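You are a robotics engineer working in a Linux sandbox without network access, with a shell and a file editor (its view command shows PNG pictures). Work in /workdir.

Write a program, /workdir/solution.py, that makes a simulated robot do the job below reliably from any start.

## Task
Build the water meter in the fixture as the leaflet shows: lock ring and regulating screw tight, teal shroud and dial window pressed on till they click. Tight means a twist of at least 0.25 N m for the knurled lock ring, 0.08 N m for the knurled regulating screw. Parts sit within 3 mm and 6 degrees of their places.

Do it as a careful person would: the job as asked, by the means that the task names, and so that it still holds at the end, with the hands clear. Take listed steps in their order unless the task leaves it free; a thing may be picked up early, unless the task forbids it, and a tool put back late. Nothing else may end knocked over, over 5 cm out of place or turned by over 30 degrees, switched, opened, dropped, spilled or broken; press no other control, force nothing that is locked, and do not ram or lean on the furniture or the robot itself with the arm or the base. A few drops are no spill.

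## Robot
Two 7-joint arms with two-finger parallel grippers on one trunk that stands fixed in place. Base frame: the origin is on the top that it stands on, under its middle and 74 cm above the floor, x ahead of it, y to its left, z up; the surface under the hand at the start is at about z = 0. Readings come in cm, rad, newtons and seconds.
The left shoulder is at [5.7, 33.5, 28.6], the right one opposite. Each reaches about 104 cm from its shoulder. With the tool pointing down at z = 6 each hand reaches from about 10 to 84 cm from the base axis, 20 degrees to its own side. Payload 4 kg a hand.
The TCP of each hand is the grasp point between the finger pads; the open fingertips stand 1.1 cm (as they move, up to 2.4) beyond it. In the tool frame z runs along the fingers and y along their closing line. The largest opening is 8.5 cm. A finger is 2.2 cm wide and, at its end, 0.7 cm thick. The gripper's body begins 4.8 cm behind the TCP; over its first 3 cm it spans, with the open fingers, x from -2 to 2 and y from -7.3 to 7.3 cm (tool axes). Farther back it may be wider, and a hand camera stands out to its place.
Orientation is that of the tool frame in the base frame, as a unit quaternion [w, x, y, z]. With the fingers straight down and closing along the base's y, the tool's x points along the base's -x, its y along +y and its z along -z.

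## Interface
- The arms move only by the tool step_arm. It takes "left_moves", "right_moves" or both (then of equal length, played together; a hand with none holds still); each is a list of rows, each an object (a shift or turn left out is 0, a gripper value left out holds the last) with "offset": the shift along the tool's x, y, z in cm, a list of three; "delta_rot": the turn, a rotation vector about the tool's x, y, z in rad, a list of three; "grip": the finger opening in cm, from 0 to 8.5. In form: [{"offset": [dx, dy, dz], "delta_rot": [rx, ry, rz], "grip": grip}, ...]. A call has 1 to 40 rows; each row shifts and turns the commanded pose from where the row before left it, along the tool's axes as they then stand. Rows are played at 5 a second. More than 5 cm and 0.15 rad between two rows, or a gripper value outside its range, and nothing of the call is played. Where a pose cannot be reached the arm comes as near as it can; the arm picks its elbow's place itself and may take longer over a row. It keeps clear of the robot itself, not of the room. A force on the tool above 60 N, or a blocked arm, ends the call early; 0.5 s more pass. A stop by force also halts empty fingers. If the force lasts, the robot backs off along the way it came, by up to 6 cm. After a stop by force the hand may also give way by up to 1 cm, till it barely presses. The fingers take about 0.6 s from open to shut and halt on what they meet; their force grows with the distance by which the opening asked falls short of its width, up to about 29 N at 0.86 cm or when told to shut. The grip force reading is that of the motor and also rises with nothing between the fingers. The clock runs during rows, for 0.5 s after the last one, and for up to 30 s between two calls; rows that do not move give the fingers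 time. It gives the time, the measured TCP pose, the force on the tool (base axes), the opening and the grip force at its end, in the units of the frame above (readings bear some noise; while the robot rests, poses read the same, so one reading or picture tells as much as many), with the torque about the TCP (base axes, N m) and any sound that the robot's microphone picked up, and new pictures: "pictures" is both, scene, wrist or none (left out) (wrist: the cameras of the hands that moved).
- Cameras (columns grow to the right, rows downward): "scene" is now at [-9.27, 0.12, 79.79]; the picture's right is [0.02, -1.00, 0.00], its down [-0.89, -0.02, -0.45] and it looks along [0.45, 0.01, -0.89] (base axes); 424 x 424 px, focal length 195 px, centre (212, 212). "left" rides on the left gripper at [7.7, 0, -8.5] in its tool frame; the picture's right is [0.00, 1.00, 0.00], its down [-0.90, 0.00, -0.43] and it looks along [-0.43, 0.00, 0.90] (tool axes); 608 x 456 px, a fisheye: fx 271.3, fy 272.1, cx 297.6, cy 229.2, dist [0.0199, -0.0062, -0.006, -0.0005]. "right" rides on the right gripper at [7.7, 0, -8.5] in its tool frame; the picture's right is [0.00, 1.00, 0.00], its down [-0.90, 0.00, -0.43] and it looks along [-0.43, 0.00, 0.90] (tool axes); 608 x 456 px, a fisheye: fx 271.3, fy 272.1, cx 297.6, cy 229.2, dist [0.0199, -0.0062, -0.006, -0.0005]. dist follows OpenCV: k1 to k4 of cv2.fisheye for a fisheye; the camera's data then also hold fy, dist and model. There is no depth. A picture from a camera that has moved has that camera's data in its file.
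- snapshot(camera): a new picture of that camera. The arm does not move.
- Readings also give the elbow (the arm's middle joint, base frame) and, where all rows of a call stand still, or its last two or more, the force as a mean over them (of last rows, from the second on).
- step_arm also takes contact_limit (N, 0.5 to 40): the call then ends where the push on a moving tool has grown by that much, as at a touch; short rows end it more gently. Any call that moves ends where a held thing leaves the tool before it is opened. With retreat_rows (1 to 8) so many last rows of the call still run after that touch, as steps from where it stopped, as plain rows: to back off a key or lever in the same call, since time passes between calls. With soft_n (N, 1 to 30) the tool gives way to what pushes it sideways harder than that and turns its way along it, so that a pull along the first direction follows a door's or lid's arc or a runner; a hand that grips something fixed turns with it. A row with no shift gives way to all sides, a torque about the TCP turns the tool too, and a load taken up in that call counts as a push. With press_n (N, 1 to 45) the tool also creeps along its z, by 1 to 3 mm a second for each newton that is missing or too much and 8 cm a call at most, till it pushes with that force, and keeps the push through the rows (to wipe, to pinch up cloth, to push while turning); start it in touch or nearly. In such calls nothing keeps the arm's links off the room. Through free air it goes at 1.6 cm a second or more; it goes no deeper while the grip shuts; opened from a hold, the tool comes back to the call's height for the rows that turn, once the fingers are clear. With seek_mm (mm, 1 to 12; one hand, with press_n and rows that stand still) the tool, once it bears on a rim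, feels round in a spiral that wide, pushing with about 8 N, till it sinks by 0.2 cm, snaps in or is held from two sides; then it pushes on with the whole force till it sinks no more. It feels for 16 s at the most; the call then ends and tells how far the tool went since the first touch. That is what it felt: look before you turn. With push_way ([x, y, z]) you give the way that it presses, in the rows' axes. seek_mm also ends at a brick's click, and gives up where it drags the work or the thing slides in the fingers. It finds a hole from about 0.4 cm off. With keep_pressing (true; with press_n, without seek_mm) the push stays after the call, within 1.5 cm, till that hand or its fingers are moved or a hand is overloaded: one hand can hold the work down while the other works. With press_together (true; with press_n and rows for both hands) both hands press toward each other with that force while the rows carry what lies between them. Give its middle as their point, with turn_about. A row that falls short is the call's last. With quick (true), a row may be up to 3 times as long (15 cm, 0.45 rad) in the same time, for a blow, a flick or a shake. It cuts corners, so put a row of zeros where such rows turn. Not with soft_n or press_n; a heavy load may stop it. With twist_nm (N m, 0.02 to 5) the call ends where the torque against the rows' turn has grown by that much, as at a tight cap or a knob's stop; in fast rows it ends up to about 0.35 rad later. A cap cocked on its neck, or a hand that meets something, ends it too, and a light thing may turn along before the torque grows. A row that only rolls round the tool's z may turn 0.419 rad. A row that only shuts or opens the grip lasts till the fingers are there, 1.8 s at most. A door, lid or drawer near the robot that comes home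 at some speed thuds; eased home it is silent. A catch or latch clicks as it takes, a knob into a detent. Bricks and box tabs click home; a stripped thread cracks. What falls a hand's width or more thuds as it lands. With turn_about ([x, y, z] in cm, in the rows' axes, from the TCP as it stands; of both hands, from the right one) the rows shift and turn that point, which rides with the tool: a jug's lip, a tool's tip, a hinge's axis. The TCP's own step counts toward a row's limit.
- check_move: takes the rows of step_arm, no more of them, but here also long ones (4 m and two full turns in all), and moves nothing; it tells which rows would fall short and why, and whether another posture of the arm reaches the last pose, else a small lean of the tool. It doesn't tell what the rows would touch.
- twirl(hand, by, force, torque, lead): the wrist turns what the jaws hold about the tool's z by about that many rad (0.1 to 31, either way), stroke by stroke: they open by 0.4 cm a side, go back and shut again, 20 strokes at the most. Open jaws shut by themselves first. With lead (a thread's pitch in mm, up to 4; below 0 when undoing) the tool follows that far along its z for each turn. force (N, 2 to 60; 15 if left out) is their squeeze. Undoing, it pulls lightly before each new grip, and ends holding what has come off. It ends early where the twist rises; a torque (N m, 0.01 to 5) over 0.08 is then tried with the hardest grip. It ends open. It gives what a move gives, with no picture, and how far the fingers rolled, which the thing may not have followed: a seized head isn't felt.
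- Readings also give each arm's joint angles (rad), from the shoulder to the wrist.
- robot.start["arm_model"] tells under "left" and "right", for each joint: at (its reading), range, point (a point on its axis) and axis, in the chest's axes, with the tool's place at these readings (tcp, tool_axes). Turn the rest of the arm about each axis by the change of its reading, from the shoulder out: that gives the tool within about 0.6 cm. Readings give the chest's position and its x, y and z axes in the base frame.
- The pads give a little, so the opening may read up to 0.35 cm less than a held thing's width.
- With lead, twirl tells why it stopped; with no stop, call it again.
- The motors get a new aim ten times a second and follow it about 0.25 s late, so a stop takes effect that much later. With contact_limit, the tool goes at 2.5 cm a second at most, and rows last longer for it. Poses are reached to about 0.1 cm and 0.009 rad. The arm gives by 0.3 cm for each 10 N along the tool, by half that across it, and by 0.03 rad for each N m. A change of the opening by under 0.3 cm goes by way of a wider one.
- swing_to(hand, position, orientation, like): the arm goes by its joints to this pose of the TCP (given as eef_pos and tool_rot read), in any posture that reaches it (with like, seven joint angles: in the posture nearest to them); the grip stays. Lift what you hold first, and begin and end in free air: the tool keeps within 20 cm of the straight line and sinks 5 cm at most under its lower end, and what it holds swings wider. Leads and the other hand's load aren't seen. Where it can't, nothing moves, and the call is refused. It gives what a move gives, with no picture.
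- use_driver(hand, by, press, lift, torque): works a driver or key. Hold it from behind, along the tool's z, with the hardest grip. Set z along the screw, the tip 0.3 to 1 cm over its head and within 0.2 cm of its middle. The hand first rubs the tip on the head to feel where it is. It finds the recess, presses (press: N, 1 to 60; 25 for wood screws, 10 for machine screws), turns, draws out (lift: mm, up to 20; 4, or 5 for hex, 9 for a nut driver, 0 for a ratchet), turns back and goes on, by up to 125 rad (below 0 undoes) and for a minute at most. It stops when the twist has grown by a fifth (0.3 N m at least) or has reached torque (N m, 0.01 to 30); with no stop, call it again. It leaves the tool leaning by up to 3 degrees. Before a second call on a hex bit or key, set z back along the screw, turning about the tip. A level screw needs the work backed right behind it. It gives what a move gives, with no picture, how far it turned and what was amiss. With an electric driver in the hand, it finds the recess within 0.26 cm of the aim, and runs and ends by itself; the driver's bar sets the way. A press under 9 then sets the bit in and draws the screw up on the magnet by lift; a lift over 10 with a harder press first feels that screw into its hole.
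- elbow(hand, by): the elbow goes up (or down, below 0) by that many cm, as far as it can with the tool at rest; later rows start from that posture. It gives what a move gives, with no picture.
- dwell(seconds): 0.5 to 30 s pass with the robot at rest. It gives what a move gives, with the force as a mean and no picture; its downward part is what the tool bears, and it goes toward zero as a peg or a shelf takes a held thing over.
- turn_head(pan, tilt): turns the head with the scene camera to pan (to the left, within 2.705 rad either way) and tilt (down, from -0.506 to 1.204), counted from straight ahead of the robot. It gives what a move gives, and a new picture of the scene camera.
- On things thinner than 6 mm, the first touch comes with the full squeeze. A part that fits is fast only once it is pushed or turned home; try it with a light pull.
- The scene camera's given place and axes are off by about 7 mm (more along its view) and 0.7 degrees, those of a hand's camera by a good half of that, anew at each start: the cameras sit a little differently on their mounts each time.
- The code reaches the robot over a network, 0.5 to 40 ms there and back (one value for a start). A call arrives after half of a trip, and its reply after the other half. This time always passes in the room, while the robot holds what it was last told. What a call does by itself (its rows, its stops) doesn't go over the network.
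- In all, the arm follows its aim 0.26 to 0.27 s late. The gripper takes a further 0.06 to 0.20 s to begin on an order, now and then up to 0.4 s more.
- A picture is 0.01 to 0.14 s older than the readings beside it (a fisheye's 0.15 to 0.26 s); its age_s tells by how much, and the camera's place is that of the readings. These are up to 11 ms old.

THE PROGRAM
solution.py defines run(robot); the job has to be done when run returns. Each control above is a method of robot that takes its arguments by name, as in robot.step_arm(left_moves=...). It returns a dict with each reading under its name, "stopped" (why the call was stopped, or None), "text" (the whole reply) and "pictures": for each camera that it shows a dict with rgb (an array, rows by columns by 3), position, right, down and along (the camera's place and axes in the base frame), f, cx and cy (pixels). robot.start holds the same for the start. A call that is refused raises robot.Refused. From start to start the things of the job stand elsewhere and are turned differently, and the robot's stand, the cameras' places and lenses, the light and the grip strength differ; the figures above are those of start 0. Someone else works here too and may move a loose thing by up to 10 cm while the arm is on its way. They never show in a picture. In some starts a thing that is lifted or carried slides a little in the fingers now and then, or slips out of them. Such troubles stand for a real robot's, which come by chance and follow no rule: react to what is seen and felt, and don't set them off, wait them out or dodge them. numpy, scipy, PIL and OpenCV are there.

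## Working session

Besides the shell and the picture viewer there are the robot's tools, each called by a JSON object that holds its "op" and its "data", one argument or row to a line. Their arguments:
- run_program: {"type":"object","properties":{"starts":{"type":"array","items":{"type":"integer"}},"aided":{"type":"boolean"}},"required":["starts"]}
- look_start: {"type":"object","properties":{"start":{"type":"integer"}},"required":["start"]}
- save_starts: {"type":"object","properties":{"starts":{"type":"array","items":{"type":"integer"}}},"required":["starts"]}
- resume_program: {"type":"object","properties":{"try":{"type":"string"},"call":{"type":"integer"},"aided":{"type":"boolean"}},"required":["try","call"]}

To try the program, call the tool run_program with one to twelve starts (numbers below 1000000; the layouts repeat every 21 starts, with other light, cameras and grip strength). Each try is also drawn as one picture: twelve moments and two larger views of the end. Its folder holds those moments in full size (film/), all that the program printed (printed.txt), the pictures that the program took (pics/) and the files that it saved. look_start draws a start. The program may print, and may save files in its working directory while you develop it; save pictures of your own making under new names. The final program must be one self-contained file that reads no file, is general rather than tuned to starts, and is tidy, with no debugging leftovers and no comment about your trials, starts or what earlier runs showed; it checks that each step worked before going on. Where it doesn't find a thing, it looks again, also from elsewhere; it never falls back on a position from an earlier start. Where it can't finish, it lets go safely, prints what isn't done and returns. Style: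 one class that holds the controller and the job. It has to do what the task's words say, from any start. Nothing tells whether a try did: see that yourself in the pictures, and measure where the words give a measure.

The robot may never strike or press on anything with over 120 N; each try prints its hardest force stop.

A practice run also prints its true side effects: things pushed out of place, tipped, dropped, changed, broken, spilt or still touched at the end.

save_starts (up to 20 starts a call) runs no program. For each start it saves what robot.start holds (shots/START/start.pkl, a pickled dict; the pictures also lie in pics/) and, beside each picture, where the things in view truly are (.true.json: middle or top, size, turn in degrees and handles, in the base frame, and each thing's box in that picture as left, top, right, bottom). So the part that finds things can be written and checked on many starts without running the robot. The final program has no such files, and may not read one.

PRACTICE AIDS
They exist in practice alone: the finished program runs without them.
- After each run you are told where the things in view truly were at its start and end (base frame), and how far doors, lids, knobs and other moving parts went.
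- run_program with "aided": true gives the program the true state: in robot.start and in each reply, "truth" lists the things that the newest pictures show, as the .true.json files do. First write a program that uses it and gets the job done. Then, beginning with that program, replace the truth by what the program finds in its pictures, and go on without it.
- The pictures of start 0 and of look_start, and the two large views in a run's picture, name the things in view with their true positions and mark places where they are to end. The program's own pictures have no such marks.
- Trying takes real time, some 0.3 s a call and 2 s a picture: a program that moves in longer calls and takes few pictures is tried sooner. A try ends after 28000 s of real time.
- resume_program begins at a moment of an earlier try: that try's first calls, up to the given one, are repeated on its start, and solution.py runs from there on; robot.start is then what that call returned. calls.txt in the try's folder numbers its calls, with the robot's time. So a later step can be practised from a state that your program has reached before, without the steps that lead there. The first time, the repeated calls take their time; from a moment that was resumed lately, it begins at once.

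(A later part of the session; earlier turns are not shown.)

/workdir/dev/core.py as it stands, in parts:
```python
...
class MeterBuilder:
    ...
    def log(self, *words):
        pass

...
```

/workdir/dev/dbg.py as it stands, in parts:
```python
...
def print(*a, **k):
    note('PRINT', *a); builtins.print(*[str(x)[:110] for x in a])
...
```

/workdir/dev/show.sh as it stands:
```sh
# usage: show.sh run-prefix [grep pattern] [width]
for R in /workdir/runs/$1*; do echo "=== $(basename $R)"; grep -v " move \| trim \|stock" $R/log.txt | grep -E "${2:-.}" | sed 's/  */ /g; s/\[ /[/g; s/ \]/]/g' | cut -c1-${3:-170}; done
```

```bash
cd /workdir; sh dev/show.sh 038_start63 "." 220 | sed -n '/CHECKPOINT chamber/,$p' | grep -v "hunch\|truth False" | sed -n '24,80p'; grep -a "TOSSED chamber" -B8 -A12 runs/038_start63/log.txt | cut -c1-200
```

```text
[777 #425] fit chamber [24.48 10.33 3.66] off seat [-3. 5.29 2.16] tilt 88.451 share 0.483 look 0.514 colour 0.143 gap -0.527 merit 2.438
[799 #437] fit chamber [25.46 12.79 1.93] off seat [-2.02 7.75 0.43] tilt 94.306 share 0.369 look 0.409 colour 0.002 gap -0.608 merit 0.511
[832 #457] fit chamber [42.77 17.81 2.25] off seat [15.29 12.77 0.75] tilt 176.778 share 0.401 look 0.509 colour 0.006 gap -0.073 merit 3.946
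[854 #469] fit chamber [41.26 33.23 1.83] off seat [13.78 28.19 0.33] tilt 74.086 share 0.451 look 0.618 colour 0.051 gap -0.397 merit 5.198
[880 #481] fit chamber [26.74 12.97 6.18] off seat [-0.74 7.93 4.68] tilt 70.189 share 0.36 look 0.415 colour 0.085 gap 0.843 merit 0.75
[897 #493] fit chamber [48.52 39.89 2.52] off seat [21.05 34.85 1.02] tilt 102.539 share 0.186 look 0.038 colour 0.011 gap 0.307 merit -0.297
[940 #513] fit chamber [24.67 -2.45 1.84] off seat [-2.81 -7.5 0.34] tilt 74.032 share 0.435 look 0.397 colour 0.006 gap -0.498 merit 1.663
[973 #527] fit chamber [31.5 -11.88 3.38] off seat [4.02 -16.93 1.88] tilt 160.348 share 0.33 look 0.543 colour 0.118 gap -0.042 merit 1.266
[992 #539] fit chamber [29.05 2.69 2.56] off seat [1.57 -2.36 1.06] tilt 90.83 share 0.404 look 0.428 colour 0.145 gap -0.533 merit 1.209
[1023 #552] fit chamber [24.09 9.57 4.8] off seat [-3.39 4.52 3.3] tilt 106.715 share 0.392 look 0.465 colour 0.098 gap -0.225 merit 3.722
[1064 #572] fit chamber [22.23 -22.42 1.45] off seat [-5.25 -27.46 -0.05] tilt 165.476 share 0.635 look 1.029 colour 0.068 gap -0.686 merit 3.957
 truth True err [17.37 -80.5 -1.32] tilt 90 yaw 127.0 BADFIT
 >> 575 elbow ['left hand out of reach, approached as far as the arm can: row 1']
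[1094 #575] elbow left [-0.909, 0.539, -0.768, 1.112, 0.368, 1.621, -0.07] [-0.691, 0.461, -0.325, 1.122, 0.147, 1.581, 0.094]
[1098 #577] salvage chamber 24.254 right [22.44 -21.24 2.84] [-0.12 -0.7 -0.71] 3.759 580
[1107 #584] gripped chamber 4.04 3.759 43.6 [0.03 0.01 0.03]
PRINT Trying again: the fingers did not get the chamber.
[1151 #609] fit chamber [22.28 -22.47 1.44] off seat [-5.19 -27.52 -0.06] tilt 164.629 share 0.581 look 1.022 colour 0.065 gap -0.719 merit 3.328
 truth True err [17.44 -80.54 -1.33] tilt 90 yaw 127.0 BADFIT
[1183 #613] salvage chamber 24.36 right [22.3 -21.27 2.83] [-0.02 -0.71 -0.71] 3.759 582
[1190 #617] gripped chamber 4.0 3.759 43.6 [-0.03 0.01 0.11]
[1202 #622] put down chamber [11.62 4.12 0.] [0.01 -0.09 0.02] 51.116 [-0.41 0.84 -0.36]
[1222 #638] fit chamber [12.38 3.57 -0.33] off seat [-15.1 -1.47 -1.83] tilt 1.49 share 0.337 look 0.935 colour 0.055 gap -0.277 merit 5.206
[1253 #658] fit chamber [12.54 3.64 1.42] off seat [-14.94 -1.41 -0.08] tilt 165.784 share 0.556 look 1.091 colour 0.046 gap -0.711 merit 3.983
 truth True err [7.49 -54.82 -1.35] tilt 90 yaw 127.0 BADFIT
 >> 660 elbow ['right hand out of reach, approached as far as the arm can: row 1']
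[1281 #660] elbow right [-0.869, 0.511, -0.667, 1.114, 0.307, 1.609, -0.016] [-0.82, 0.492, -0.567, 1.115, 0.257, 1.599, 0.021]
[1286 #662] salvage chamber 25.417 left [12.77 2.5 2.98] [-0.1 0.71 -0.7] 3.76 918
[1293 #667] gripped chamber 0.52 3.76 41.1 [0.04 0.01 0.09]
PRINT Trying again: the fingers did not get the chamber.
[1338 #692] fit chamber [10.82 3.76 1.74] off seat [-16.66 -1.29 0.24] tilt 173.146 share 0.466 look 0.97 colour 0.042 gap -0.195 merit 12.353
 truth True err [5.85 -54.62 -1.06] tilt 90 yaw 127.0 BADFIT
 >> 694 elbow ['right hand out of reach, approached as far as the arm can: row 1']
[1360 #694] elbow right [-0.929, 0.546, -0.808, 1.108, 0.386, 1.632, -0.073] [-0.742, 0.469, -0.414, 1.119, 0.183, 1.588, 0.077]
[1366 #696] salvage chamber 25.789 left [11.2 2.54 2.89] [-0.22 0.68 -0.7] 3.759 372
[1376 #704] gripped chamber 4.01 3.759 43.7 [0.06 -0. -0.03]
PRINT Trying again: the fingers did not get the chamber.
[1418 #729] fit chamber [10.76 3.64 1.59] off seat [-16.72 -1.4 0.09] tilt 172.744 share 0.428 look 0.983 colour 0.049 gap -0.351 merit 4.796
 truth True err [5.97 -54.67 -1.2] tilt 90 yaw 127.0 BADFIT
 >> 731 elbow ['right hand out of reach, approached as far as the arm can: row 1']
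[1442 #731] elbow right [-0.859, 0.511, -0.654, 1.11, 0.305, 1.614, -0.016] [-0.771, 0.478, -0.475, 1.117, 0.216, 1.595, 0.051]
 >> 732 check_move ["left hand would fall short: row 26 (row 26: the arm would meet the robot's body; short by 1.0 cm and 0.0 rad; no clear posture reaches the last pose from here; it does with the tool turned by [-0.227
[1442 #732] check left hand would fall short: row 26 (row 26: the arm would meet the robot's body; short by 1.0 cm and 0.0 rad; no clear posture reaches the last pose from here; it does with the tool turned by [-0.227, 0
[1448 #734] salvage chamber 26.346 right [11.13 4.57 2.83] [-0.28 -0.65 -0.7] 3.756 280
[1458 #742] gripped chamber 4.01 3.756 43.3 [0. -0.04 0.05]
PRINT Trying again: the fingers did not get the chamber.
[1490 #766] fit chamber [11.25 3.37 1.72] off seat [-16.23 -1.67 0.22] tilt 154.855 share 0.504 look 0.96 colour 0.046 gap -0.631 merit 2.927
 truth True err [5.97 -54.85 -0.99] tilt 90 yaw 127.0 BADFIT
 >> 767 check_move ["right hand would fall short: row 3 (row 3: the arm would meet the robot's body; short by 1.2 cm and 0.0 rad; another posture of the arm reaches the last pose)"]
[1490 #767] check right hand would fall short: row 3 (row 3: the arm would meet the robot's body; short by 1.2 cm and 0.0 rad; another posture of the arm reaches the last pose)
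 >> 769 elbow ['right hand out of reach, approached as far as the arm can: row 1']
[1518 #769] elbow right [-0.871, 0.511, -0.661, 1.112, 0.302, 1.611, -0.012] [-0.78, 0.476, -0.473, 1.117, 0.209, 1.592, 0.058]
[1524 #771] salvage chamber 30.47 left [11.59 2.51 3.55] [0.08 0.65 -0.75] 3.759 763
[1533 #778] gripped chamber 0.0 3.759 35.0 [-0.05 -0.03 0.03]
PRINT Trying again: the fingers did not get the chamber.
[1574 #803] fit chamber [9.87 4.65 1.73] off seat [-17.61 -0.39 0.23] tilt 175.638 share 0.411 look 0.929 colour 0.044 gap -0.124 merit 8.372
 truth True err [4.97 -53.72 -1.06] tilt 90 yaw 127.0 BADFIT
[308 #178] spot chamber [np.float32(0.6), np.float32(0.6)] [34.9  26.57  0.  ] 0.679 0.3
[312 #180] move left [34.9  26.57  4.23] miss [-0.02 -0.    0.01] [ 0.08  0.18 -0.31] F [-0.4, -0.4, 0.0] None
[312 #180] trim 0 [-0.02 -0.    0.01]
[313 #181] move left [34.9  26.57  3.73] miss [-0.04  0.01  0.07] [ 0.08  0.18 -0.31] F [-0.6, 0.4, 0.0] None
[313 #181] trim 0 [-0.04  0.01  0.07]
[315 #182] gripped chamber 3.78 3.8 43.5 [-0.03  0.01  0.12]
[316 #184] held chamber 0.596 [-0.02 -0.01  0.  ]
[318 #185] move left [34.89 26.58  5.76] miss [-0.03  0.08  0.03] [ 0.05  0.13 -0.22] F [0.2, -0.7, -0.3] None
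TOSSED chamber 5 10
PRINT Trying again: tossed chamber 5/10.
[321 #187] move left [27.4   5.   10.02] miss [ 0.02  0.04 -0.04] [0. 0. 0.] F [0.4, -0.6, 0.3] None
[324 #189] move left [27.4   4.98 13.54] miss [0.11 0.11 0.06] [0. 0. 0.] F [0.2, 0.6, 0.0] None
[330 #191] move left [49.03 57.03 36.  ] miss [ 0.15  0.24 -0.17] [-0.62  0.11 -0.29] F [0.0, 0.0, 0.5] None
[335 #193] move right [27.45  5.2  23.51] miss [-0.07  0.04 -0.05] [0.31 0.26 0.04] F [-0.3, -0.8, 0.2] None
[340 #197] move right [27.61  4.91 23.51] miss [ 0.05  0.01 -0.12] [ 0.36 -0.27  0.13] F [-0.2, -0.2, -0.4] None
[341 #199] upright hunch chamber 0 None
[341 #199] hunch chamber 0.748 [27.56  5.14  3.65]
[350 #201] move right [27.38  6.12 13.16] miss [-0.06 -0.05  0.03] [-0.28 -0.02  0.24] F [0.9, 0.6, 0.0] None
[355 #205] move right [28.56  5.14 13.16] miss [-0.05  0.05  0.03] [-0.2  0.6 -0.4] F [0.9, 1.0, -1.2] None
[362 #209] move right [26.62  4.8  13.16] miss [ 0.02 -0.03 -0.03] [ 0.27 -0.36  0.26] F [0.0, 0.2, 0.3] None
[363 #211] fit chamber [27.49  5.    3.44] off seat [ 0.02 -0.05  1.94] tilt 175.614 share 0.858 look 0.754 colour 0.185 gap -0.004 merit 13.362
```

View /workdir/runs/038_start63/film.png

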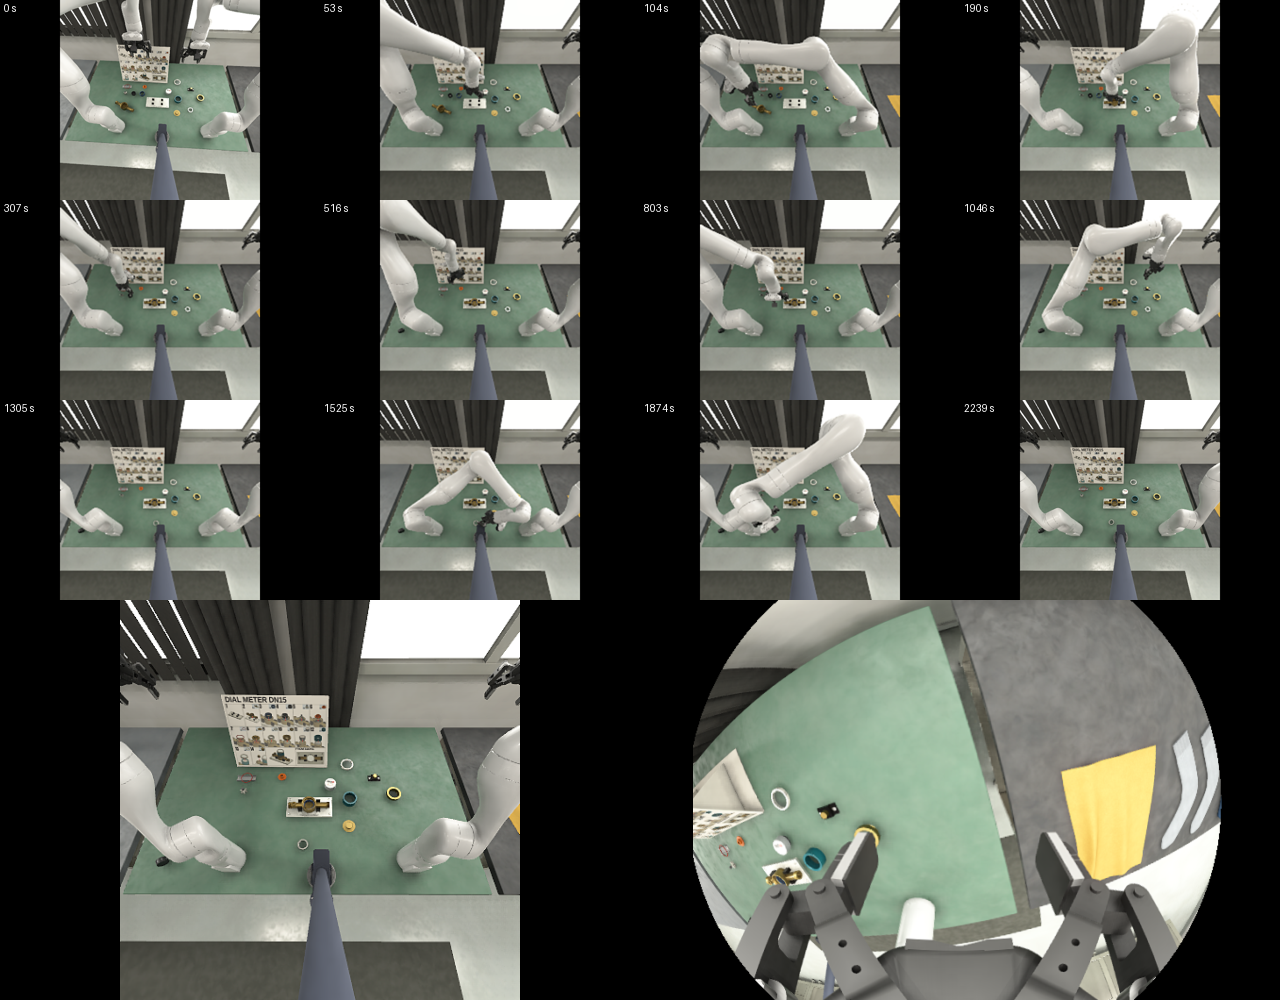

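```bash
cd /workdir; sh dev/show.sh 038_start66 "." 240 | sed -n '/CHECKPOINT lock/,/CHECKPOINT register/p' | grep -v "hunch\|truth False" | head -60
```

```text
CHECKPOINT lock 647
[1025 #651] spot lock [np.float32(0.88), np.float32(0.88)] [25.23 -31.51 0.] 0.816 0.3
[1034 #658] gripped lock 5.96 6.0 22.5 [-0. -0.01 -0.04]
[1035 #660] held lock 0.685 [0.03 0.07 0.]
TOSSED lock 13 15
PRINT Trying again: tossed lock 13/15.
[1086 #687] fit lock [27.57 2.72 4.51] off seat [0.1 -2.34 0.51] tilt 20.882 share 0.696 look 0.922 colour 0.834 gap -0.583 merit 20.15
[1118 #699] fit lock [44.39 -5.85 1.95] off seat [16.92 -10.91 -2.05] tilt 179.668 share 0.437 look 0.782 colour 0.0 gap -0.106 merit 23.68
[1150 #712] fit lock [26.29 10.67 3.02] off seat [-1.19 5.61 -0.98] tilt 106.431 share 0.358 look 0.423 colour 0.714 gap -0.789 merit 0.746
[1181 #724] fit lock [25.06 2.35 2.92] off seat [-2.41 -2.71 -1.08] tilt 90.717 share 0.38 look 0.46 colour 0.296 gap -0.5 merit 1.587
[1210 #736] fit lock [27.47 5.05 3.81] off seat [-0. -0.01 -0.19] tilt 0.352 share 0.398 look 0.379 colour 0.768 gap -0.076 merit 11.734
[1265 #757] fit lock [31.87 -19.68 0.82] off seat [4.4 -24.74 -3.18] tilt 0.136 share 0.448 look 0.773 colour 0.0 gap -0.138 merit 28.695
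[1284 #769] fit lock [9.77 -37.38 1.04] off seat [-17.7 -42.44 -2.96] tilt 38.053 share 0.265 look 0.422 colour 0.0 gap -0.554 merit -0.737
[1306 #781] fit lock [42.54 -23.81 2.89] off seat [15.07 -28.87 -1.11] tilt 76.566 share 0.147 look 0.122 colour 0.054 gap -0.449 merit -1.158
[1322 #793] fit lock [7.8 -28.2 2.63] off seat [-19.68 -33.26 -1.37] tilt 141.705 share 0.054 look 0.215 colour 0.0 gap -0.802 merit -1.2
[1362 #813] fit lock [27.56 2.72 4.56] off seat [0.09 -2.34 0.56] tilt 21.171 share 0.647 look 0.926 colour 0.835 gap -0.544 merit 18.56
[1402 #827] fit lock [28.12 10.63 3.04] off seat [0.65 5.57 -0.96] tilt 110.24 share 0.407 look 0.457 colour 0.454 gap -0.845 merit 1.323
 truth True err [-0.47 8.29 -2.83] tilt 20 yaw -32.0 BADFIT
PRINT Trying again: no arm gets there.
[1476 #853] fit lock [27.6 1.72 7.09] off seat [0.12 -3.34 3.09] tilt 158.76 share 0.43 look 0.671 colour 0.762 gap -0.057 merit 18.994
 truth True err [-0.01 -0.2 0.61] tilt 20 yaw -32.0 BADFIT
[1498 #855] salvage lock 21.639 right [27.65 2.42 7.23] [-0.08 -0.7 -0.71] 6.0 515
[1508 #863] gripped lock 5.93 6.0 22.8 [-0.05 -0. -0.]
[1519 #868] put down lock [14.63 16.15 0.] [-0.01 -0.01 -0.19] 45.268 [0.07 0.93 -0.36]
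 >> 871 step_arm ['right hand out of reach, approached as far as the arm can: row 4 (row 4: joint 4 at its end (1 is at the shoulder); short by 0.6 cm and 0.0 rad)']
 >> 873 check_move ['right hand would fall short: row 1, 2, 4, 5, 6, 7 (row 1: joint 4 at its end (1 is at the shoulder); short by 4.1 cm and 0.0 rad; another posture of the arm reaches the last pose)']
[1523 #873] check right hand would fall short: row 1, 2, 4, 5, 6, 7 (row 1: joint 4 at its end (1 is at the shoulder); short by 4.1 cm and 0.0 rad; another posture of the arm reaches the last pose)
 >> 874 check_move ['right hand would fall short: row 1, 2, 3 (row 1: joint 4 at its end (1 is at the shoulder); short by 4.1 cm and 0.0 rad; another posture of the arm reaches the last pose)']
[1523 #874] check right hand would fall short: row 1, 2, 3 (row 1: joint 4 at its end (1 is at the shoulder); short by 4.1 cm and 0.0 rad; another posture of the arm reaches the last pose)
 >> 875 check_move ['right hand would fall short: row 1, 2, 3, 4 (row 1: joint 4 at its end (1 is at the shoulder); short by 4.1 cm and 0.0 rad; another posture of the arm reaches the last pose)']
[1523 #875] check right hand would fall short: row 1, 2, 3, 4 (row 1: joint 4 at its end (1 is at the shoulder); short by 4.1 cm and 0.0 rad; another posture of the arm reaches the last pose)
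 >> 876 check_move ['right hand would fall short: row 1, 2 (row 1: joint 4 at its end (1 is at the shoulder); short by 4.1 cm and 0.0 rad; another posture of the arm reaches the last pose)']
[1523 #876] check right hand would fall short: row 1, 2 (row 1: joint 4 at its end (1 is at the shoulder); short by 4.1 cm and 0.0 rad; another posture of the arm reaches the last pose)
 >> 877 check_move ['right hand would fall short: row 1, 2, 3, 4, 5, 6 (row 1: joint 4 at its end (1 is at the shoulder); short by 4.1 cm and 0.0 rad; another posture of the arm reaches the last pose)']
[1523 #877] check right hand would fall short: row 1, 2, 3, 4, 5, 6 (row 1: joint 4 at its end (1 is at the shoulder); short by 4.1 cm and 0.0 rad; another posture of the arm reaches the last pose)
 >> 878 step_arm ['right hand out of reach, approached as far as the arm can: row 1 (row 1: joint 4 at its end (1 is at the shoulder); short by 2.0 cm and 0.0 rad)']
 >> 883 step_arm ['right hand out of reach, approached as far as the arm can: row 1 (row 1: joint 4 at its end (1 is at the shoulder); short by 1.9 cm and 0.0 rad)']
 >> 888 step_arm ['right hand out of reach, approached as far as the arm can: row 1 (row 1: joint 4 at its end (1 is at the shoulder); short by 3.8 cm and 0.0 rad)']
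[1543 #892] fit lock [14. 15.23 2.01] off seat [-13.47 10.17 -1.99] tilt 179.28 share 0.682 look 1.392 colour 0.933 gap -0.026 merit 115.058
 truth True err [0.02 0.03 -0.14] tilt 180 yaw 19.0 
 >> 893 step_arm ['right hand out of reach, approached as far as the arm can: row 1 (row 1: joint 4 at its end (1 is at the shoulder); short by 3.5 cm and 0.0 rad)']
[1560 #896] salvage lock 27.968 left [14.34 14.65 2.27] [-0.28 0.5 -0.82] 6.0 436
PRINT Trying again: the fingers met something on their way to the lock.
 >> 904 check_move ['right hand would fall short: row 1, 2, 3, 4, 5, 6, 7 (row 1: joint 4 at its end (1 is at the shoulder); short by 4.6 cm and 0.0 rad; another posture of the arm reaches the last pose)']
[1576 #904] check right hand would fall short: row 1, 2, 3, 4, 5, 6, 7 (row 1: joint 4 at its end (1 is at the shoulder); short by 4.6 cm and 0.0 rad; another posture of the arm reaches the last pose)
 >> 906 check_move ['right hand would fall short: row 1, 2, 3, 4, 5, 6, 7, 8 (row 1: joint 4 at its end (1 is at the shoulder); short by 4.6 cm and 0.0 rad; another posture of the arm reaches the last pose)']
[1578 #906] check right hand would fall short: row 1, 2, 3, 4, 5, 6, 7, 8 (row 1: joint 4 at its end (1 is at the shoulder); short by 4.6 cm and 0.0 rad; another posture of the arm reaches the last pose)
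 >> 907 check_move ['right hand would fall short: row 1, 2, 3, 4, 5, 6, 7 (row 1: joint 4 at its end (1 is at the shoulder); short by 4.6 cm and 0.0 rad; another posture of the arm reaches the last pose)']
[1578 #907] check right hand would fall short: row 1, 2, 3, 4, 5, 6, 7 (row 1: joint 4 at its end (1 is at the shoulder); short by 4.6 cm and 0.0 rad; another posture of the arm reaches the last pose)
 >> 908 check_move ['right hand would fall short: row 1, 2, 3, 4, 5, 6, 7, 8, 9 (row 1: joint 4 at its end (1 is at the shoulder); short by 4.6 cm and 0.0 rad; another posture of the arm reaches the last pose)']
[1578 #908] check right hand would fall short: row 1, 2, 3, 4, 5, 6, 7, 8, 9 (row 1: joint 4 at its end (1 is at the shoulder); short by 4.6 cm and 0.0 rad; another posture of the arm reaches the last pose)
 >> 909 check_move ['right hand would fall short: row 1, 2, 3, 4, 5, 6, 7, 8, 9, 10 (row 1: joint 4 at its end (1 is at the shoulder); short by 4.6 cm and 0.0 rad; another posture of the arm reaches the last pose)']
[1578 #909] check right hand would fall short: row 1, 2, 3, 4, 5, 6, 7, 8, 9, 10 (row 1: joint 4 at its end (1 is at the shoulder); short by 4.6 cm and 0.0 rad; another posture of the arm reaches the last pose)
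 >> 910 step_arm ['right hand out of reach, approached as far as the arm can: row 1 (row 1: joint 4 at its end (1 is at the shoulder); short by 2.3 cm and 0.0 rad)']
 >> 915 step_arm ['right hand out of reach, approached as far as the arm can: row 1 (row 1: joint 4 at its end (1 is at the shoulder); short by 2.4 cm and 0.0 rad)']
 >> 922 check_move ['right hand would fall short: row 1, 2, 3, 4, 5, 6, 7 (row 1: joint 4 at its end (1 is at the shoulder); short by 4.8 cm and 0.0 rad; another posture of the arm reaches the last pose)']
[1594 #922] check right hand would fall short: row 1, 2, 3, 4, 5, 6, 7 (row 1: joint 4 at its end (1 is at the shoulder); short by 4.8 cm and 0.0 rad; another posture of the arm reaches the last pose)
 >> 923 check_move ['right hand would fall short: row 1, 2, 3, 4, 5, 6, 7 (row 1: joint 4 at its end (1 is at the shoulder); short by 4.8 cm and 0.0 rad; another posture of the arm reaches the last pose)']
[1594 #923] check right hand would fall short: row 1, 2, 3, 4, 5, 6, 7 (row 1: joint 4 at its end (1 is at the shoulder); short by 4.8 cm and 0.0 rad; another posture of the arm reaches the last pose)
 >> 924 check_move ['right hand would fall short: row 1, 2, 3, 4, 5, 6, 7, 8, 9 (row 1: joint 4 at its end (1 is at the shoulder); short by 4.8 cm and 0.0 rad; another posture of the arm reaches the last pose)']
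```

```bash
cd /workdir; sh dev/show.sh 038_start66 "." 200 | sed -n '/CHECKPOINT lock/,/CHECKPOINT register/p' | grep -v "hunch\|truth False\|check" | sed -n '26,70p'; grep -a "force\|blocked" runs/038_start66/log.txt | cut -c1-220 | head
```

```text
 >> 878 step_arm ['right hand out of reach, approached as far as the arm can: row 1 (row 1: joint 4 at its end (1 is at the shoulder); short by 2.0 cm and 0.0 rad)']
 >> 883 step_arm ['right hand out of reach, approached as far as the arm can: row 1 (row 1: joint 4 at its end (1 is at the shoulder); short by 1.9 cm and 0.0 rad)']
 >> 888 step_arm ['right hand out of reach, approached as far as the arm can: row 1 (row 1: joint 4 at its end (1 is at the shoulder); short by 3.8 cm and 0.0 rad)']
[1543 #892] fit lock [14. 15.23 2.01] off seat [-13.47 10.17 -1.99] tilt 179.28 share 0.682 look 1.392 colour 0.933 gap -0.026 merit 115.058
 truth True err [0.02 0.03 -0.14] tilt 180 yaw 19.0 
 >> 893 step_arm ['right hand out of reach, approached as far as the arm can: row 1 (row 1: joint 4 at its end (1 is at the shoulder); short by 3.5 cm and 0.0 rad)']
[1560 #896] salvage lock 27.968 left [14.34 14.65 2.27] [-0.28 0.5 -0.82] 6.0 436
PRINT Trying again: the fingers met something on their way to the lock.
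 >> 910 step_arm ['right hand out of reach, approached as far as the arm can: row 1 (row 1: joint 4 at its end (1 is at the shoulder); short by 2.3 cm and 0.0 rad)']
 >> 915 step_arm ['right hand out of reach, approached as far as the arm can: row 1 (row 1: joint 4 at its end (1 is at the shoulder); short by 2.4 cm and 0.0 rad)']
 >> 925 step_arm ['right hand out of reach, approached as far as the arm can: row 1 (row 1: joint 4 at its end (1 is at the shoulder); short by 2.3 cm and 0.0 rad)']
 >> 931 step_arm ['right hand out of reach, approached as far as the arm can: row 1 (row 1: joint 4 at its end (1 is at the shoulder); short by 2.4 cm and 0.0 rad)']
 >> 937 step_arm ['right hand out of reach, approached as far as the arm can: row 1 (row 1: joint 4 at its end (1 is at the shoulder); short by 2.4 cm and 0.0 rad)']
[1616 #941] fit lock [13.95 15.24 2.02] off seat [-13.53 10.18 -1.98] tilt 179.192 share 0.596 look 1.296 colour 0.847 gap -0.025 merit 82.882
 truth True err [-0.04 0.05 -0.13] tilt 180 yaw 19.0 
 >> 942 step_arm ['right hand out of reach, approached as far as the arm can: row 1 (row 1: joint 4 at its end (1 is at the shoulder); short by 2.4 cm and 0.0 rad)']
PRINT Trying again: the left hand did not get where it should (stopped in row 18 (left hand): the force on the tool passed its limit at 60 N (the readings are from after the stop) (hand on the other a
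 >> 955 step_arm ['right hand out of reach, approached as far as the arm can: row 1 (row 1: joint 4 at its end (1 is at the shoulder); short by 1.9 cm and 0.0 rad)']
 >> 961 step_arm ['right hand out of reach, approached as far as the arm can: row 1 (row 1: joint 4 at its end (1 is at the shoulder); short by 2.1 cm and 0.0 rad)']
 >> 970 step_arm ['right hand out of reach, approached as far as the arm can: row 1 (row 1: joint 2, 4 at its end (1 is at the shoulder); short by 1.9 cm and 0.0 rad)', 'the right upper arm leant on s
 >> 975 step_arm ['right hand out of reach, approached as far as the arm can: row 1 (row 1: joint 2, 4 at its end (1 is at the shoulder); short by 3.1 cm and 0.0 rad)', 'the right upper arm leant on s
 >> 977 step_arm ['the right upper arm leant on something, up to 9 N']
PRINT While looking for the lock: the left hand did not get where it should (stopped in row 1 (left hand): the force on the tool passed its limit at 61 N (the readings are from after the stop) (hand o
 >> 981 step_arm ['the right upper arm leant on something, up to 38 N']
PRINT While looking for the lock: the right hand did not get where it should (stopped in row 3 (right hand): the arm was blocked (upper arm on something outside); the commanded pose is now the measure
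 >> 986 step_arm ['right hand out of reach, approached as far as the arm can: row 1 (row 1: joint 2, 4 at its end (1 is at the shoulder); short by 1.9 cm and 0.0 rad)', 'the right upper arm leant on s
[1685 #987] elbow right [0.129, 2.087, -1.349, 2.529, 0.016, -1.328, 1.995] [0.206, 1.826, -1.131, 2.531, 0.15, -1.344, 1.621]
 >> 992 step_arm ['right hand out of reach, approached as far as the arm can: row 1 (row 1: joint 4 at its end (1 is at the shoulder); short by 2.0 cm and 0.0 rad)']
 >> 993 elbow ['right hand out of reach, approached as far as the arm can: row 1']
[1694 #993] elbow right [0.19, 1.866, -1.171, 2.531, 0.124, -1.337, 1.684] [0.246, 1.735, -1.058, 2.529, 0.19, -1.356, 1.492]
 >> 998 step_arm ['right hand out of reach, approached as far as the arm can: row 1 (row 1: joint 4 at its end (1 is at the shoulder); short by 1.9 cm and 0.0 rad)']
 >> 999 elbow ['right hand out of reach, approached as far as the arm can: row 1']
[1708 #999] elbow right [0.171, 1.92, -1.223, 2.531, 0.089, -1.333, 1.768] [0.236, 1.756, -1.084, 2.531, 0.173, -1.353, 1.529]
 >> 1001 step_arm ['right hand out of reach, approached as far as the arm can: row 1 (row 1: joint 4 at its end (1 is at the shoulder); short by 3.8 cm and 0.0 rad)']
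 >> 1002 elbow ['right hand out of reach, approached as far as the arm can: row 1']
[1711 #1002] elbow right [0.166, 1.936, -1.246, 2.531, 0.072, -1.33, 1.796] [0.23, 1.763, -1.094, 2.531, 0.164, -1.349, 1.541]
PRINT While looking for the lock: the left hand did not get where it should (stopped in row 6 (left hand): the force on the tool passed its limit at 60 N (the readings are from after the stop) (hand o
 >> 1009 step_arm ['right hand out of reach, approached as far as the arm can: row 1 (row 1: joint 2, 4 at its end (1 is at the shoulder); short by 0.9 cm and 0.0 rad)', 'the right upper arm leant on 
 >> 1010 elbow ['right hand out of reach, approached as far as the arm can: row 1']
[1723 #1010] elbow right [0.07, 2.084, -1.396, 2.531, -0.073, -1.276, 2.054] [0.108, 1.895, -1.236, 2.531, 0.04, -1.258, 1.784]
 >> 1015 step_arm ['right hand out of reach, approached as far as the arm can: row 1 (row 1: joint 4 at its end (1 is at the shoulder); short by 2.1 cm and 0.0 rad)']
 >> 1016 elbow ['right hand out of reach, approached as far as the arm can: row 1']
[1730 #1016] elbow right [0.108, 1.895, -1.237, 2.532, 0.038, -1.26, 1.784] [0.178, 1.714, -1.077, 2.529, 0.154, -1.271, 1.513]
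 >> 1025 step_arm ['right hand out of reach, approached as far as the arm can: row 1 (row 1: joint 4 at its end (1 is at the shoulder); short by 1.9 cm and 0.0 rad)']
 >> 1026 elbow ['right hand out of reach, approached as far as the arm can: row 1']
[223 #121] move right [11.84 12.75  1.7 ] miss [0.05 0.05 0.31] [ 0.23 -0.19 -0.33] F [0.3, 0.3, -2.9] stopped in row 11 (right hand): the force on the tool changed by as mu
[294 #156] move right [27.48  5.06  4.4 ] miss [-0.04 -0.04  0.44] [-0.06 -0.18  0.39] F [1.8, -0.3, -3.1] stopped in row 31 (right hand): the force on the tool changed by as mu
[364 #194] move left [27.41  5.07  6.33] miss [0.05 0.02 0.49] [ 0.11 -0.05  0.06] F [0.6, -1.1, 0.8] stopped in row 9 (left hand): the force on the tool changed by as much
[405 #227] move left [27.44  5.04  6.26] miss [0.03 0.01 0.46] [ 0.   -0.13  0.2 ] F [-0.3, 0.0, 0.3] stopped in row 9 (left hand): the force on the tool changed by as much
[521 #302] move left [27.42  5.14  5.61] miss [-0.08  0.01  0.39] [ 0.3  -0.15 -0.39] F [-0.5, 0.3, 0.4] stopped in row 20 (left hand): the force on the tool changed by as muc
[633 #374] move left [38.36  7.47  2.77] miss [ 0.   -0.18  0.39] [ 0.26 -0.06 -0.09] F [0.0, 0.1, 0.5] stopped in row 9 (left hand): the force on the tool changed by as much
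[685 #413] move left [27.47  5.08  5.61] miss [-0.01 -0.07  0.46] [0.14 0.23 0.07] F [0.4, -0.3, 1.7] stopped in row 23 (left hand): the force on the tool changed by as muc
[804 #503] move left [27.45  5.04  6.22] miss [-0.   -0.03  0.47] [0.42 0.02 0.51] F [-0.6, -0.3, 1.4] stopped in row 7 (left hand): the force on the tool changed by as much
[902 #564] move left [14.72  7.58  2.45] miss [ 0.01 -0.05  0.5 ] [-0.18 -0.04 -0.14] F [0.9, 0.1, 0.1] stopped in row 9 (left hand): the force on the tool changed by as much
[953 #599] move left [27.42  5.05  6.21] miss [ 0.07 -0.01  0.46] [ 0.39 -0.12 -0.33] F [-0.3, -0.1, 0.4] stopped in row 14 (left hand): the force on the tool changed by as muc
```

```bash
cd /workdir; cat > dev/fits.py <<'EOF'
import re, glob, sys, numpy as np
rows=[]
for f in sorted(glob.glob('/workdir/runs/*/log.txt')):
    run=f.split('/')[-2]
    if run[:3] < (sys.argv[1] if len(sys.argv)>1 else '036'): continue
    L=open(f).read().split('\n')
    for i,l in enumerate(L):
        m=re.match(r'\[(\d+) #(\d+)\] fit (\w+) \[(.*?)\] off seat \[(.*?)\] tilt (\S+) share (\S+) look (\S+) colour (\S+) gap (\S+) merit (\S+)',l)
        if not m: continue
        t=re.match(r'\s+truth (\w+) err \[(.*?)\] tilt (\S+)',L[i+1])
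        if not t: continue
        err=np.linalg.norm(np.array(t[2].split(),float)); off=np.array(m[5].split(),float)
        rows.append(dict(run=run,call=int(m[2]),name=m[3],off=off,tilt=float(m[6]),share=float(m[7]),look=float(m[8]),colour=float(m[9]),gap=float(m[10]),merit=float(m[11]),ok=t[1]=='True',err=err,ttilt=float(t[3])))
def show(r): print(r['run'],r['call'],r['name'].ljust(8),'ok' if r['ok'] else '--','err %.1f'%r['err'],'off %.1f %.1f'%(np.hypot(*r['off'][:2]),r['off'][2]),'tilt %3.0f/%3.0f'%(r['tilt'],r['ttilt']),'sh %.2f lk %.2f col %.2f gap %.2f m %.0f'%(r['share'],r['look'],r['colour'],r['gap'],r['merit']))
if __name__=='__main__':
    good=[r for r in rows if r['err']<0.6]; bad=[r for r in rows if r['err']>=0.6]
    print(len(good),len(bad))
    print('weakest true'); 
    for r in sorted(good,key=lambda r:r['share']*r['look'])[:22]: show(r)
    print('true low colour')
    for r in sorted(good,key=lambda r:r['colour'])[:8]: show(r)
    print('true low gap')
    for r in sorted(good,key=lambda r:r['gap'])[:8]: show(r)
    print('strongest false')
    seen={}
    for r in sorted(bad,key=lambda r:-r['share']*r['look']*min(r['colour']+0.1,0.4)):
        k=(r['run'],r['name'],round(np.hypot(*r['off'][:2])/2)); 
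        if k in seen: continue
        seen[k]=1; show(r)
        if len(seen)>26: break
EOF
python3 dev/fits.py
```

```text
154 169
weakest true
038_start66 1933 screw    ok err 0.1 off 0.2 0.1 tilt   0/  0 sh 0.52 lk 0.55 col 0.93 gap -0.40 m 12
038_start68 513 impeller -- err 0.1 off 0.5 1.4 tilt  76/ 74 sh 0.53 lk 0.65 col 0.88 gap 0.04 m 23
037_start65 723 screw    ok err 0.1 off 0.1 0.0 tilt   0/  0 sh 0.70 lk 0.52 col 0.95 gap -0.43 m 21
037_start70 727 screw    ok err 0.1 off 0.1 0.1 tilt   0/  0 sh 0.72 lk 0.51 col 0.94 gap -0.40 m 22
037_start76 667 screw    ok err 0.1 off 0.0 0.1 tilt   0/  0 sh 0.70 lk 0.55 col 0.93 gap -0.37 m 22
038_start67 666 plate    ok err 0.1 off 0.1 -0.0 tilt   1/  0 sh 0.65 lk 0.61 col 0.98 gap 0.03 m 55
038_start66 1835 screw    ok err 0.2 off 0.1 0.2 tilt   0/  0 sh 0.66 lk 0.61 col 0.97 gap -0.23 m 22
038_start79 401 plate    ok err 0.0 off 0.2 0.0 tilt   1/  0 sh 0.61 lk 0.68 col 0.97 gap 0.01 m 58
038_start66 611 plate    ok err 0.1 off 0.1 -0.1 tilt   0/  0 sh 0.60 lk 0.70 col 0.99 gap 0.02 m 54
037_start70 319 plate    ok err 0.0 off 0.1 0.1 tilt   1/  0 sh 0.65 lk 0.66 col 0.97 gap 0.06 m 60
037_start64 626 screw    ok err 0.1 off 0.1 0.0 tilt   0/  0 sh 0.74 lk 0.58 col 0.95 gap -0.45 m 26
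037_start64 319 plate    ok err 0.1 off 0.1 -0.0 tilt   1/  0 sh 0.69 lk 0.63 col 0.97 gap 0.06 m 68
037_start65 321 plate    ok err 0.1 off 0.1 -0.0 tilt   1/  0 sh 0.64 lk 0.72 col 0.97 gap 0.05 m 58
038_start67 941 screw    ok err 0.2 off 26.1 -2.9 tilt  90/ 90 sh 0.62 lk 0.75 col 0.91 gap -0.07 m 20
038_start67 1037 screw    ok err 0.2 off 26.1 -2.9 tilt  91/ 90 sh 0.64 lk 0.73 col 0.89 gap -0.07 m 21
037_start64 100 body     ok err 0.1 off 0.1 0.1 tilt   0/  0 sh 0.55 lk 0.86 col 0.78 gap -0.25 m 159
038_start67 103 body     ok err 0.1 off 0.1 0.0 tilt   1/  0 sh 0.49 lk 0.95 col 0.80 gap -0.09 m 141
038_start67 1157 screw    ok err 0.1 off 26.1 -2.9 tilt  91/ 90 sh 0.64 lk 0.75 col 0.90 gap -0.04 m 22
038_start68 110 body     ok err 0.1 off 0.1 -0.0 tilt   1/  0 sh 0.50 lk 0.97 col 0.82 gap -0.12 m 152
037_start65 105 body     ok err 0.1 off 0.1 0.1 tilt   1/  0 sh 0.55 lk 0.90 col 0.78 gap -0.19 m 173
037_start70 104 body     ok err 0.0 off 0.1 0.0 tilt   0/  0 sh 0.52 lk 0.98 col 0.80 gap -0.02 m 158
037_start76 314 plate    ok err 0.1 off 0.1 -0.0 tilt   1/  0 sh 0.74 lk 0.69 col 0.97 gap 0.07 m 77
true low colour
038_start67 627 seal     ok err 0.2 off 0.1 0.1 tilt   0/  0 sh 0.56 lk 1.01 col 0.32 gap 0.09 m 89
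037_start70 288 seal     ok err 0.1 off 0.0 0.2 tilt   0/  0 sh 0.56 lk 1.09 col 0.38 gap 0.14 m 96
038_start79 436 shield   ok err 0.1 off 0.1 0.1 tilt   0/  0 sh 0.67 lk 1.11 col 0.40 gap 0.05 m 102
037_start76 365 shield   ok err 0.1 off 0.1 0.0 tilt   0/  0 sh 0.69 lk 1.12 col 0.40 gap 0.04 m 107
038_start79 368 seal     ok err 0.2 off 0.1 -0.1 tilt   1/  0 sh 0.62 lk 0.94 col 0.42 gap -0.10 m 88
037_start65 292 seal     ok err 0.1 off 0.1 0.1 tilt   0/  0 sh 0.57 lk 1.06 col 0.43 gap 0.11 m 94
037_start76 282 seal     ok err 0.1 off 0.1 0.0 tilt   1/  0 sh 0.56 lk 1.09 col 0.43 gap -0.02 m 100
037_start64 284 seal     ok err 0.1 off 0.1 -0.1 tilt   1/  0 sh 0.59 lk 0.99 col 0.43 gap -0.10 m 89
true low gap
038_start67 741 lock     ok err 0.1 off 15.9 -4.0 tilt   0/  0 sh 0.76 lk 1.49 col 0.94 gap -1.06 m 26
038_start66 687 lock     -- err 0.0 off 2.3 0.5 tilt  21/ 20 sh 0.70 lk 0.92 col 0.83 gap -0.58 m 20
038_start66 813 lock     -- err 0.1 off 2.3 0.6 tilt  21/ 20 sh 0.65 lk 0.93 col 0.83 gap -0.54 m 19
037_start64 626 screw    ok err 0.1 off 0.1 0.0 tilt   0/  0 sh 0.74 lk 0.58 col 0.95 gap -0.45 m 26
037_start65 723 screw    ok err 0.1 off 0.1 0.0 tilt   0/  0 sh 0.70 lk 0.52 col 0.95 gap -0.43 m 21
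038_start66 1933 screw    ok err 0.1 off 0.2 0.1 tilt   0/  0 sh 0.52 lk 0.55 col 0.93 gap -0.40 m 12
037_start70 727 screw    ok err 0.1 off 0.1 0.1 tilt   0/  0 sh 0.72 lk 0.51 col 0.94 gap -0.40 m 22
037_start76 667 screw    ok err 0.1 off 0.0 0.1 tilt   0/  0 sh 0.70 lk 0.55 col 0.93 gap -0.37 m 22
strongest false
038_start79 1541 screw    ok err 1.0 off 38.1 -3.7 tilt   0/  0 sh 0.73 lk 1.07 col 0.93 gap 0.05 m 33
038_start63 211 chamber  -- err 57.8 off 0.1 1.9 tilt 176/ 90 sh 0.86 lk 0.75 col 0.18 gap -0.00 m 13
038_start66 1620 window   -- err 24.0 off 0.0 0.9 tilt 179/180 sh 0.74 lk 0.69 col 0.22 gap -0.14 m 46
038_start66 1285 lock     -- err 17.2 off 0.2 1.3 tilt 179/180 sh 0.49 lk 0.76 col 0.84 gap -0.20 m 26
038_start77 661 impeller ok err 4.0 off 4.8 -0.6 tilt  82/  0 sh 0.48 lk 0.62 col 0.82 gap -0.49 m 3
038_start66 853 lock     ok err 0.6 off 3.3 3.1 tilt 159/ 20 sh 0.43 lk 0.67 col 0.76 gap -0.06 m 19
038_start79 1136 screw    -- err 30.2 off 10.3 -1.3 tilt  76/  0 sh 0.59 lk 0.56 col 0.25 gap -0.56 m 2
038_start79 1158 screw    -- err 25.4 off 14.4 -2.0 tilt  31/  0 sh 0.61 lk 0.45 col 0.63 gap -1.03 m 1
038_start63 572 chamber  ok err 82.4 off 28.0 -0.1 tilt 165/ 90 sh 0.64 lk 1.03 col 0.07 gap -0.69 m 4
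038_start66 1695 window   -- err 1.0 off 12.1 -7.6 tilt  34/  0 sh 0.32 lk 0.85 col 0.45 gap -0.31 m 3
038_start68 233 impeller ok err 4.3 off 5.1 -0.1 tilt  70/ 74 sh 0.60 lk 0.44 col 0.74 gap -1.08 m 1
038_start68 476 impeller ok err 5.8 off 3.3 -0.0 tilt 116/ 74 sh 0.43 lk 0.59 col 0.73 gap -0.50 m 2
038_start77 637 impeller ok err 4.6 off 5.2 -0.9 tilt  87/  0 sh 0.41 lk 0.59 col 0.88 gap -0.50 m 2
038_start77 808 impeller ok err 33.9 off 34.5 0.0 tilt  94/  0 sh 0.41 lk 0.57 col 0.78 gap -0.35 m 5
038_start68 452 impeller ok err 8.0 off 9.6 -1.3 tilt  84/ 74 sh 0.55 lk 0.43 col 0.79 gap -0.79 m 2
038_start66 1815 screw    ok err 3.9 off 1.6 -2.7 tilt  78/  0 sh 0.59 lk 0.39 col 0.32 gap -0.50 m 1
038_start63 658 chamber  ok err 55.3 off 15.0 -0.1 tilt 166/ 90 sh 0.56 lk 1.09 col 0.05 gap -0.71 m 4
038_start66 1297 lock     ok err 20.4 off 5.7 -1.3 tilt  69/180 sh 0.42 lk 0.52 col 0.46 gap -0.80 m 2
038_start79 974 screw    -- err 38.2 off 0.0 -0.1 tilt   0/  0 sh 0.56 lk 0.38 col 0.77 gap -0.50 m 10
038_start68 777 impeller ok err 32.6 off 32.5 -0.0 tilt 109/ 74 sh 0.39 lk 0.52 col 0.83 gap -0.40 m 2
038_start68 819 impeller ok err 32.4 off 33.3 -1.6 tilt  69/ 74 sh 0.44 lk 0.45 col 0.50 gap -1.06 m 2
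038_start63 876 chamber  ok err 53.9 off 17.7 -0.1 tilt 170/ 90 sh 0.50 lk 0.98 col 0.06 gap -0.59 m 3
038_start77 280 impeller ok err 8.4 off 9.9 0.3 tilt  76/  0 sh 0.50 lk 0.37 col 0.66 gap -0.72 m 1
038_start63 319 chamber  -- err 54.9 off 5.1 0.8 tilt  67/ 90 sh 0.45 lk 0.45 col 0.26 gap -0.44 m 2
038_start68 670 impeller ok err 44.5 off 46.1 -1.5 tilt  35/ 74 sh 0.40 lk 0.42 col 0.88 gap -0.35 m 4
038_start63 986 chamber  ok err 34.5 off 24.8 -0.0 tilt 176/ 90 sh 0.40 lk 0.95 col 0.07 gap -0.37 m 3
038_start68 586 impeller ok err 42.0 off 43.1 -1.4 tilt  33/ 74 sh 0.40 lk 0.40 col 0.87 gap -0.26 m 6
```

```bash
cd /workdir; sh dev/show.sh 038_start77 "." 200 | sed -n '/CHECKPOINT impeller/,$p' | grep -v "check" | head -24; sh dev/show.sh 038_start68 "." 200 | sed -n '/CHECKPOINT impeller/,$p' | grep -v "check" | head -14;  sh dev/show.sh 038_start68 "fit impeller.*seat \[-?0\.|PRINT" 200 | head -20; grep -h "fit impeller" runs/037*/log.txt runs/038_start6[67]/log.txt runs/038_start79/log.txt | cut -c1-200
```

```text
CHECKPOINT impeller 205
[347 #209] spot impeller [np.float32(0.54), np.float32(0.54)] [18.04 -0.16 0.] 0.758 0.3
[357 #216] gripped impeller 1.0 1.0 23.3 [0. -0.06 0.]
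[358 #218] held impeller 0.806 [-0.02 0. 0.]
TOSSED impeller 12 13
PRINT Trying again: tossed impeller 12/13.
[374 #232] upright hunch impeller 0.188 [40.55 -3.16 0.]
[374 #232] hunch impeller 0.566 [49.03 -4.24 1.15]
[400 #244] fit impeller [48.99 -1.9 1.52] off seat [-1.11 5.61 -0.28] tilt 73.76 share 0.335 look 0.475 colour 0.528 gap -0.285 merit 1.828
 truth False err [-1.3 4.46 -1.29] tilt 0 yaw -50.0 
[400 #244] hunch impeller 0.56 [45.91 -4.36 1.15]
[428 #256] fit impeller [46.31 -3.7 2.1] off seat [-3.79 3.81 0.3] tilt 67.585 share 0.359 look 0.394 colour 0.826 gap -0.52 merit 0.575
 truth False err [-4.01 2.71 -0.56] tilt 0 yaw -50.0 
[428 #256] hunch impeller 0.524 [55.15 -8.2 6.15]
[456 #268] fit impeller [54.09 -11.32 3.93] off seat [3.99 -3.81 2.13] tilt 106.213 share 0.346 look 0.45 colour 0.755 gap -0.41 merit 0.961
 truth False err [3.79 -2.27 0.34] tilt 0 yaw -50.0 
[456 #268] hunch impeller 0.504 [59.95 -7.24 3.15]
[484 #280] fit impeller [59.95 -6.47 2.13] off seat [9.84 1.04 0.33] tilt 76.39 share 0.498 look 0.368 colour 0.659 gap -0.719 merit 1.476
 truth True err [8.29 1.16 -0.74] tilt 0 yaw -50.0 BADFIT
[504 #282] salvage impeller 14.763 right [59.06 -6.19 4.02] [0.59 -0.1 -0.8] 2.848 68
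[513 #290] gripped impeller 0.0 2.848 18.1 [0.12 0.1 0.04]
PRINT Trying again: the fingers did not get the impeller.
[527 #302] upright hunch impeller 0.185 [77.65 7.15 0.]
[527 #302] hunch impeller 0.642 [48.27 -4.38 1.15]
CHECKPOINT impeller 190
[351 #195] spot impeller [np.float32(0.61), np.float32(0.61)] [23.01 30.54 0.] 0.765 0.3
[361 #203] gripped impeller 0.99 1.0 41.1 [-0.01 0.02 0.06]
[362 #205] held impeller 0.581 [0. -0.09 0.]
TOSSED impeller 13 14
PRINT Trying again: tossed impeller 13/14.
[394 #221] upright hunch impeller 0.174 [18.04 -14.41 0.]
[394 #221] hunch impeller 0.554 [23.45 -0.06 2.65]
[420 #233] fit impeller [24.63 -0.48 1.67] off seat [2.07 4.61 -0.13] tilt 70.357 share 0.596 look 0.441 colour 0.745 gap -1.077 merit 1.404
 truth True err [1.21 3.87 -1.46] tilt 74 yaw -129.0 BADFIT
PRINT Trying again: no arm gets there.
[453 #245] upright hunch impeller 0.248 [36.75 19.13 0.]
[453 #245] hunch impeller 0.61 [19.35 0.05 1.15]
[485 #257] fit impeller [20.03 -0.5 1.42] off seat [-2.53 4.58 -0.38] tilt 83.702 share 0.526 look 0.409 colour 0.834 gap -0.536 merit 1.349
=== 038_start68
PRINT Trying again: tossed body 7/9.
PRINT Trying again: tossed impeller 13/14.
PRINT Trying again: no arm gets there.
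PRINT Trying again: no arm gets there.
PRINT Trying again: no arm gets there.
PRINT Trying again: no arm gets there.
PRINT Trying again: the fingers did not get the impeller.
PRINT Trying again: the fingers did not get the impeller.
PRINT Trying again: no arm gets there.
PRINT Trying again: the fingers did not get the impeller.
[1112 #513] fit impeller [22.54 -5.62 3.22] off seat [-0.02 -0.54 1.42] tilt 76.328 share 0.532 look 0.652 colour 0.88 gap 0.039 merit 22.924
PRINT Trying again: no arm gets there.
PRINT Trying again: no arm gets there.
PRINT Trying again: no arm gets there.
PRINT Trying again: the fingers did not get the impeller.
[1729 #807] fit impeller [22.16 4.99 3.31] off seat [-0.39 10.07 1.51] tilt 82.662 share 0.353 look 0.327 colour 0.506 gap -0.933 merit 0.333
PRINT Trying again: no arm gets there.
PRINT Trying again: no arm gets there.
PRINT Trying again: no arm gets there.
[330 #212] fit impeller [27.57  5.02  1.75] off seat [ 0.   -0.   -0.05] tilt 0.355 share 0.86 look 0.732 colour 0.888 gap -0.025 merit 93.341
[344 #216] fit impeller [22.45 -0.01  1.73] off seat [-0.06 -0.05 -0.07] tilt 0.296 share 0.878 look 0.815 colour 0.861 gap -0.006 merit 104.825
[338 #219] fit impeller [27.55  5.22  1.73] off seat [ 0.03  0.1  -0.07] tilt 0.227 share 0.845 look 0.765 colour 0.882 gap -0.006 merit 93.929
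[353 #213] fit impeller [49.89 -7.54  1.71] off seat [-0.09 -0.07 -0.09] tilt 0.223 share 0.865 look 0.794 colour 0.888 gap -0.026 merit 101.332
[483 #281] fit impeller [42.03 23.68 -0.1 ] off seat [14.57 18.63 -1.9 ] tilt 1.028 share 0.761 look 1.085 colour 0.844 gap -0.053 merit 79.717
[533 #314] fit impeller [27.41  5.19  1.74] off seat [-0.04  0.14 -0.06] tilt 0.31 share 0.851 look 0.735 colour 0.871 gap -0.013 merit 92.581
[506 #321] fit impeller [42.67 24.58  0.  ] off seat [15.09 19.58 -1.8 ] tilt 0.0 share 0.811 look 1.152 colour 0.856 gap 0.05 merit 106.537
[555 #355] fit impeller [27.54  5.06  1.76] off seat [-0.04  0.05 -0.04] tilt 0.203 share 0.89 look 0.741 colour 0.884 gap -0.03 merit 101.046
[407 #253] fit impeller [30.24 -2.66 -0.08] off seat [-19.72   4.81  -1.88] tilt 0.829 share 0.756 look 1.034 colour 0.832 gap -0.036 merit 77.08
[459 #290] fit impeller [49.88 -7.51  1.73] off seat [-0.07 -0.04 -0.07] tilt 0.055 share 0.876 look 0.725 colour 0.867 gap -0.001 merit 91.979
```

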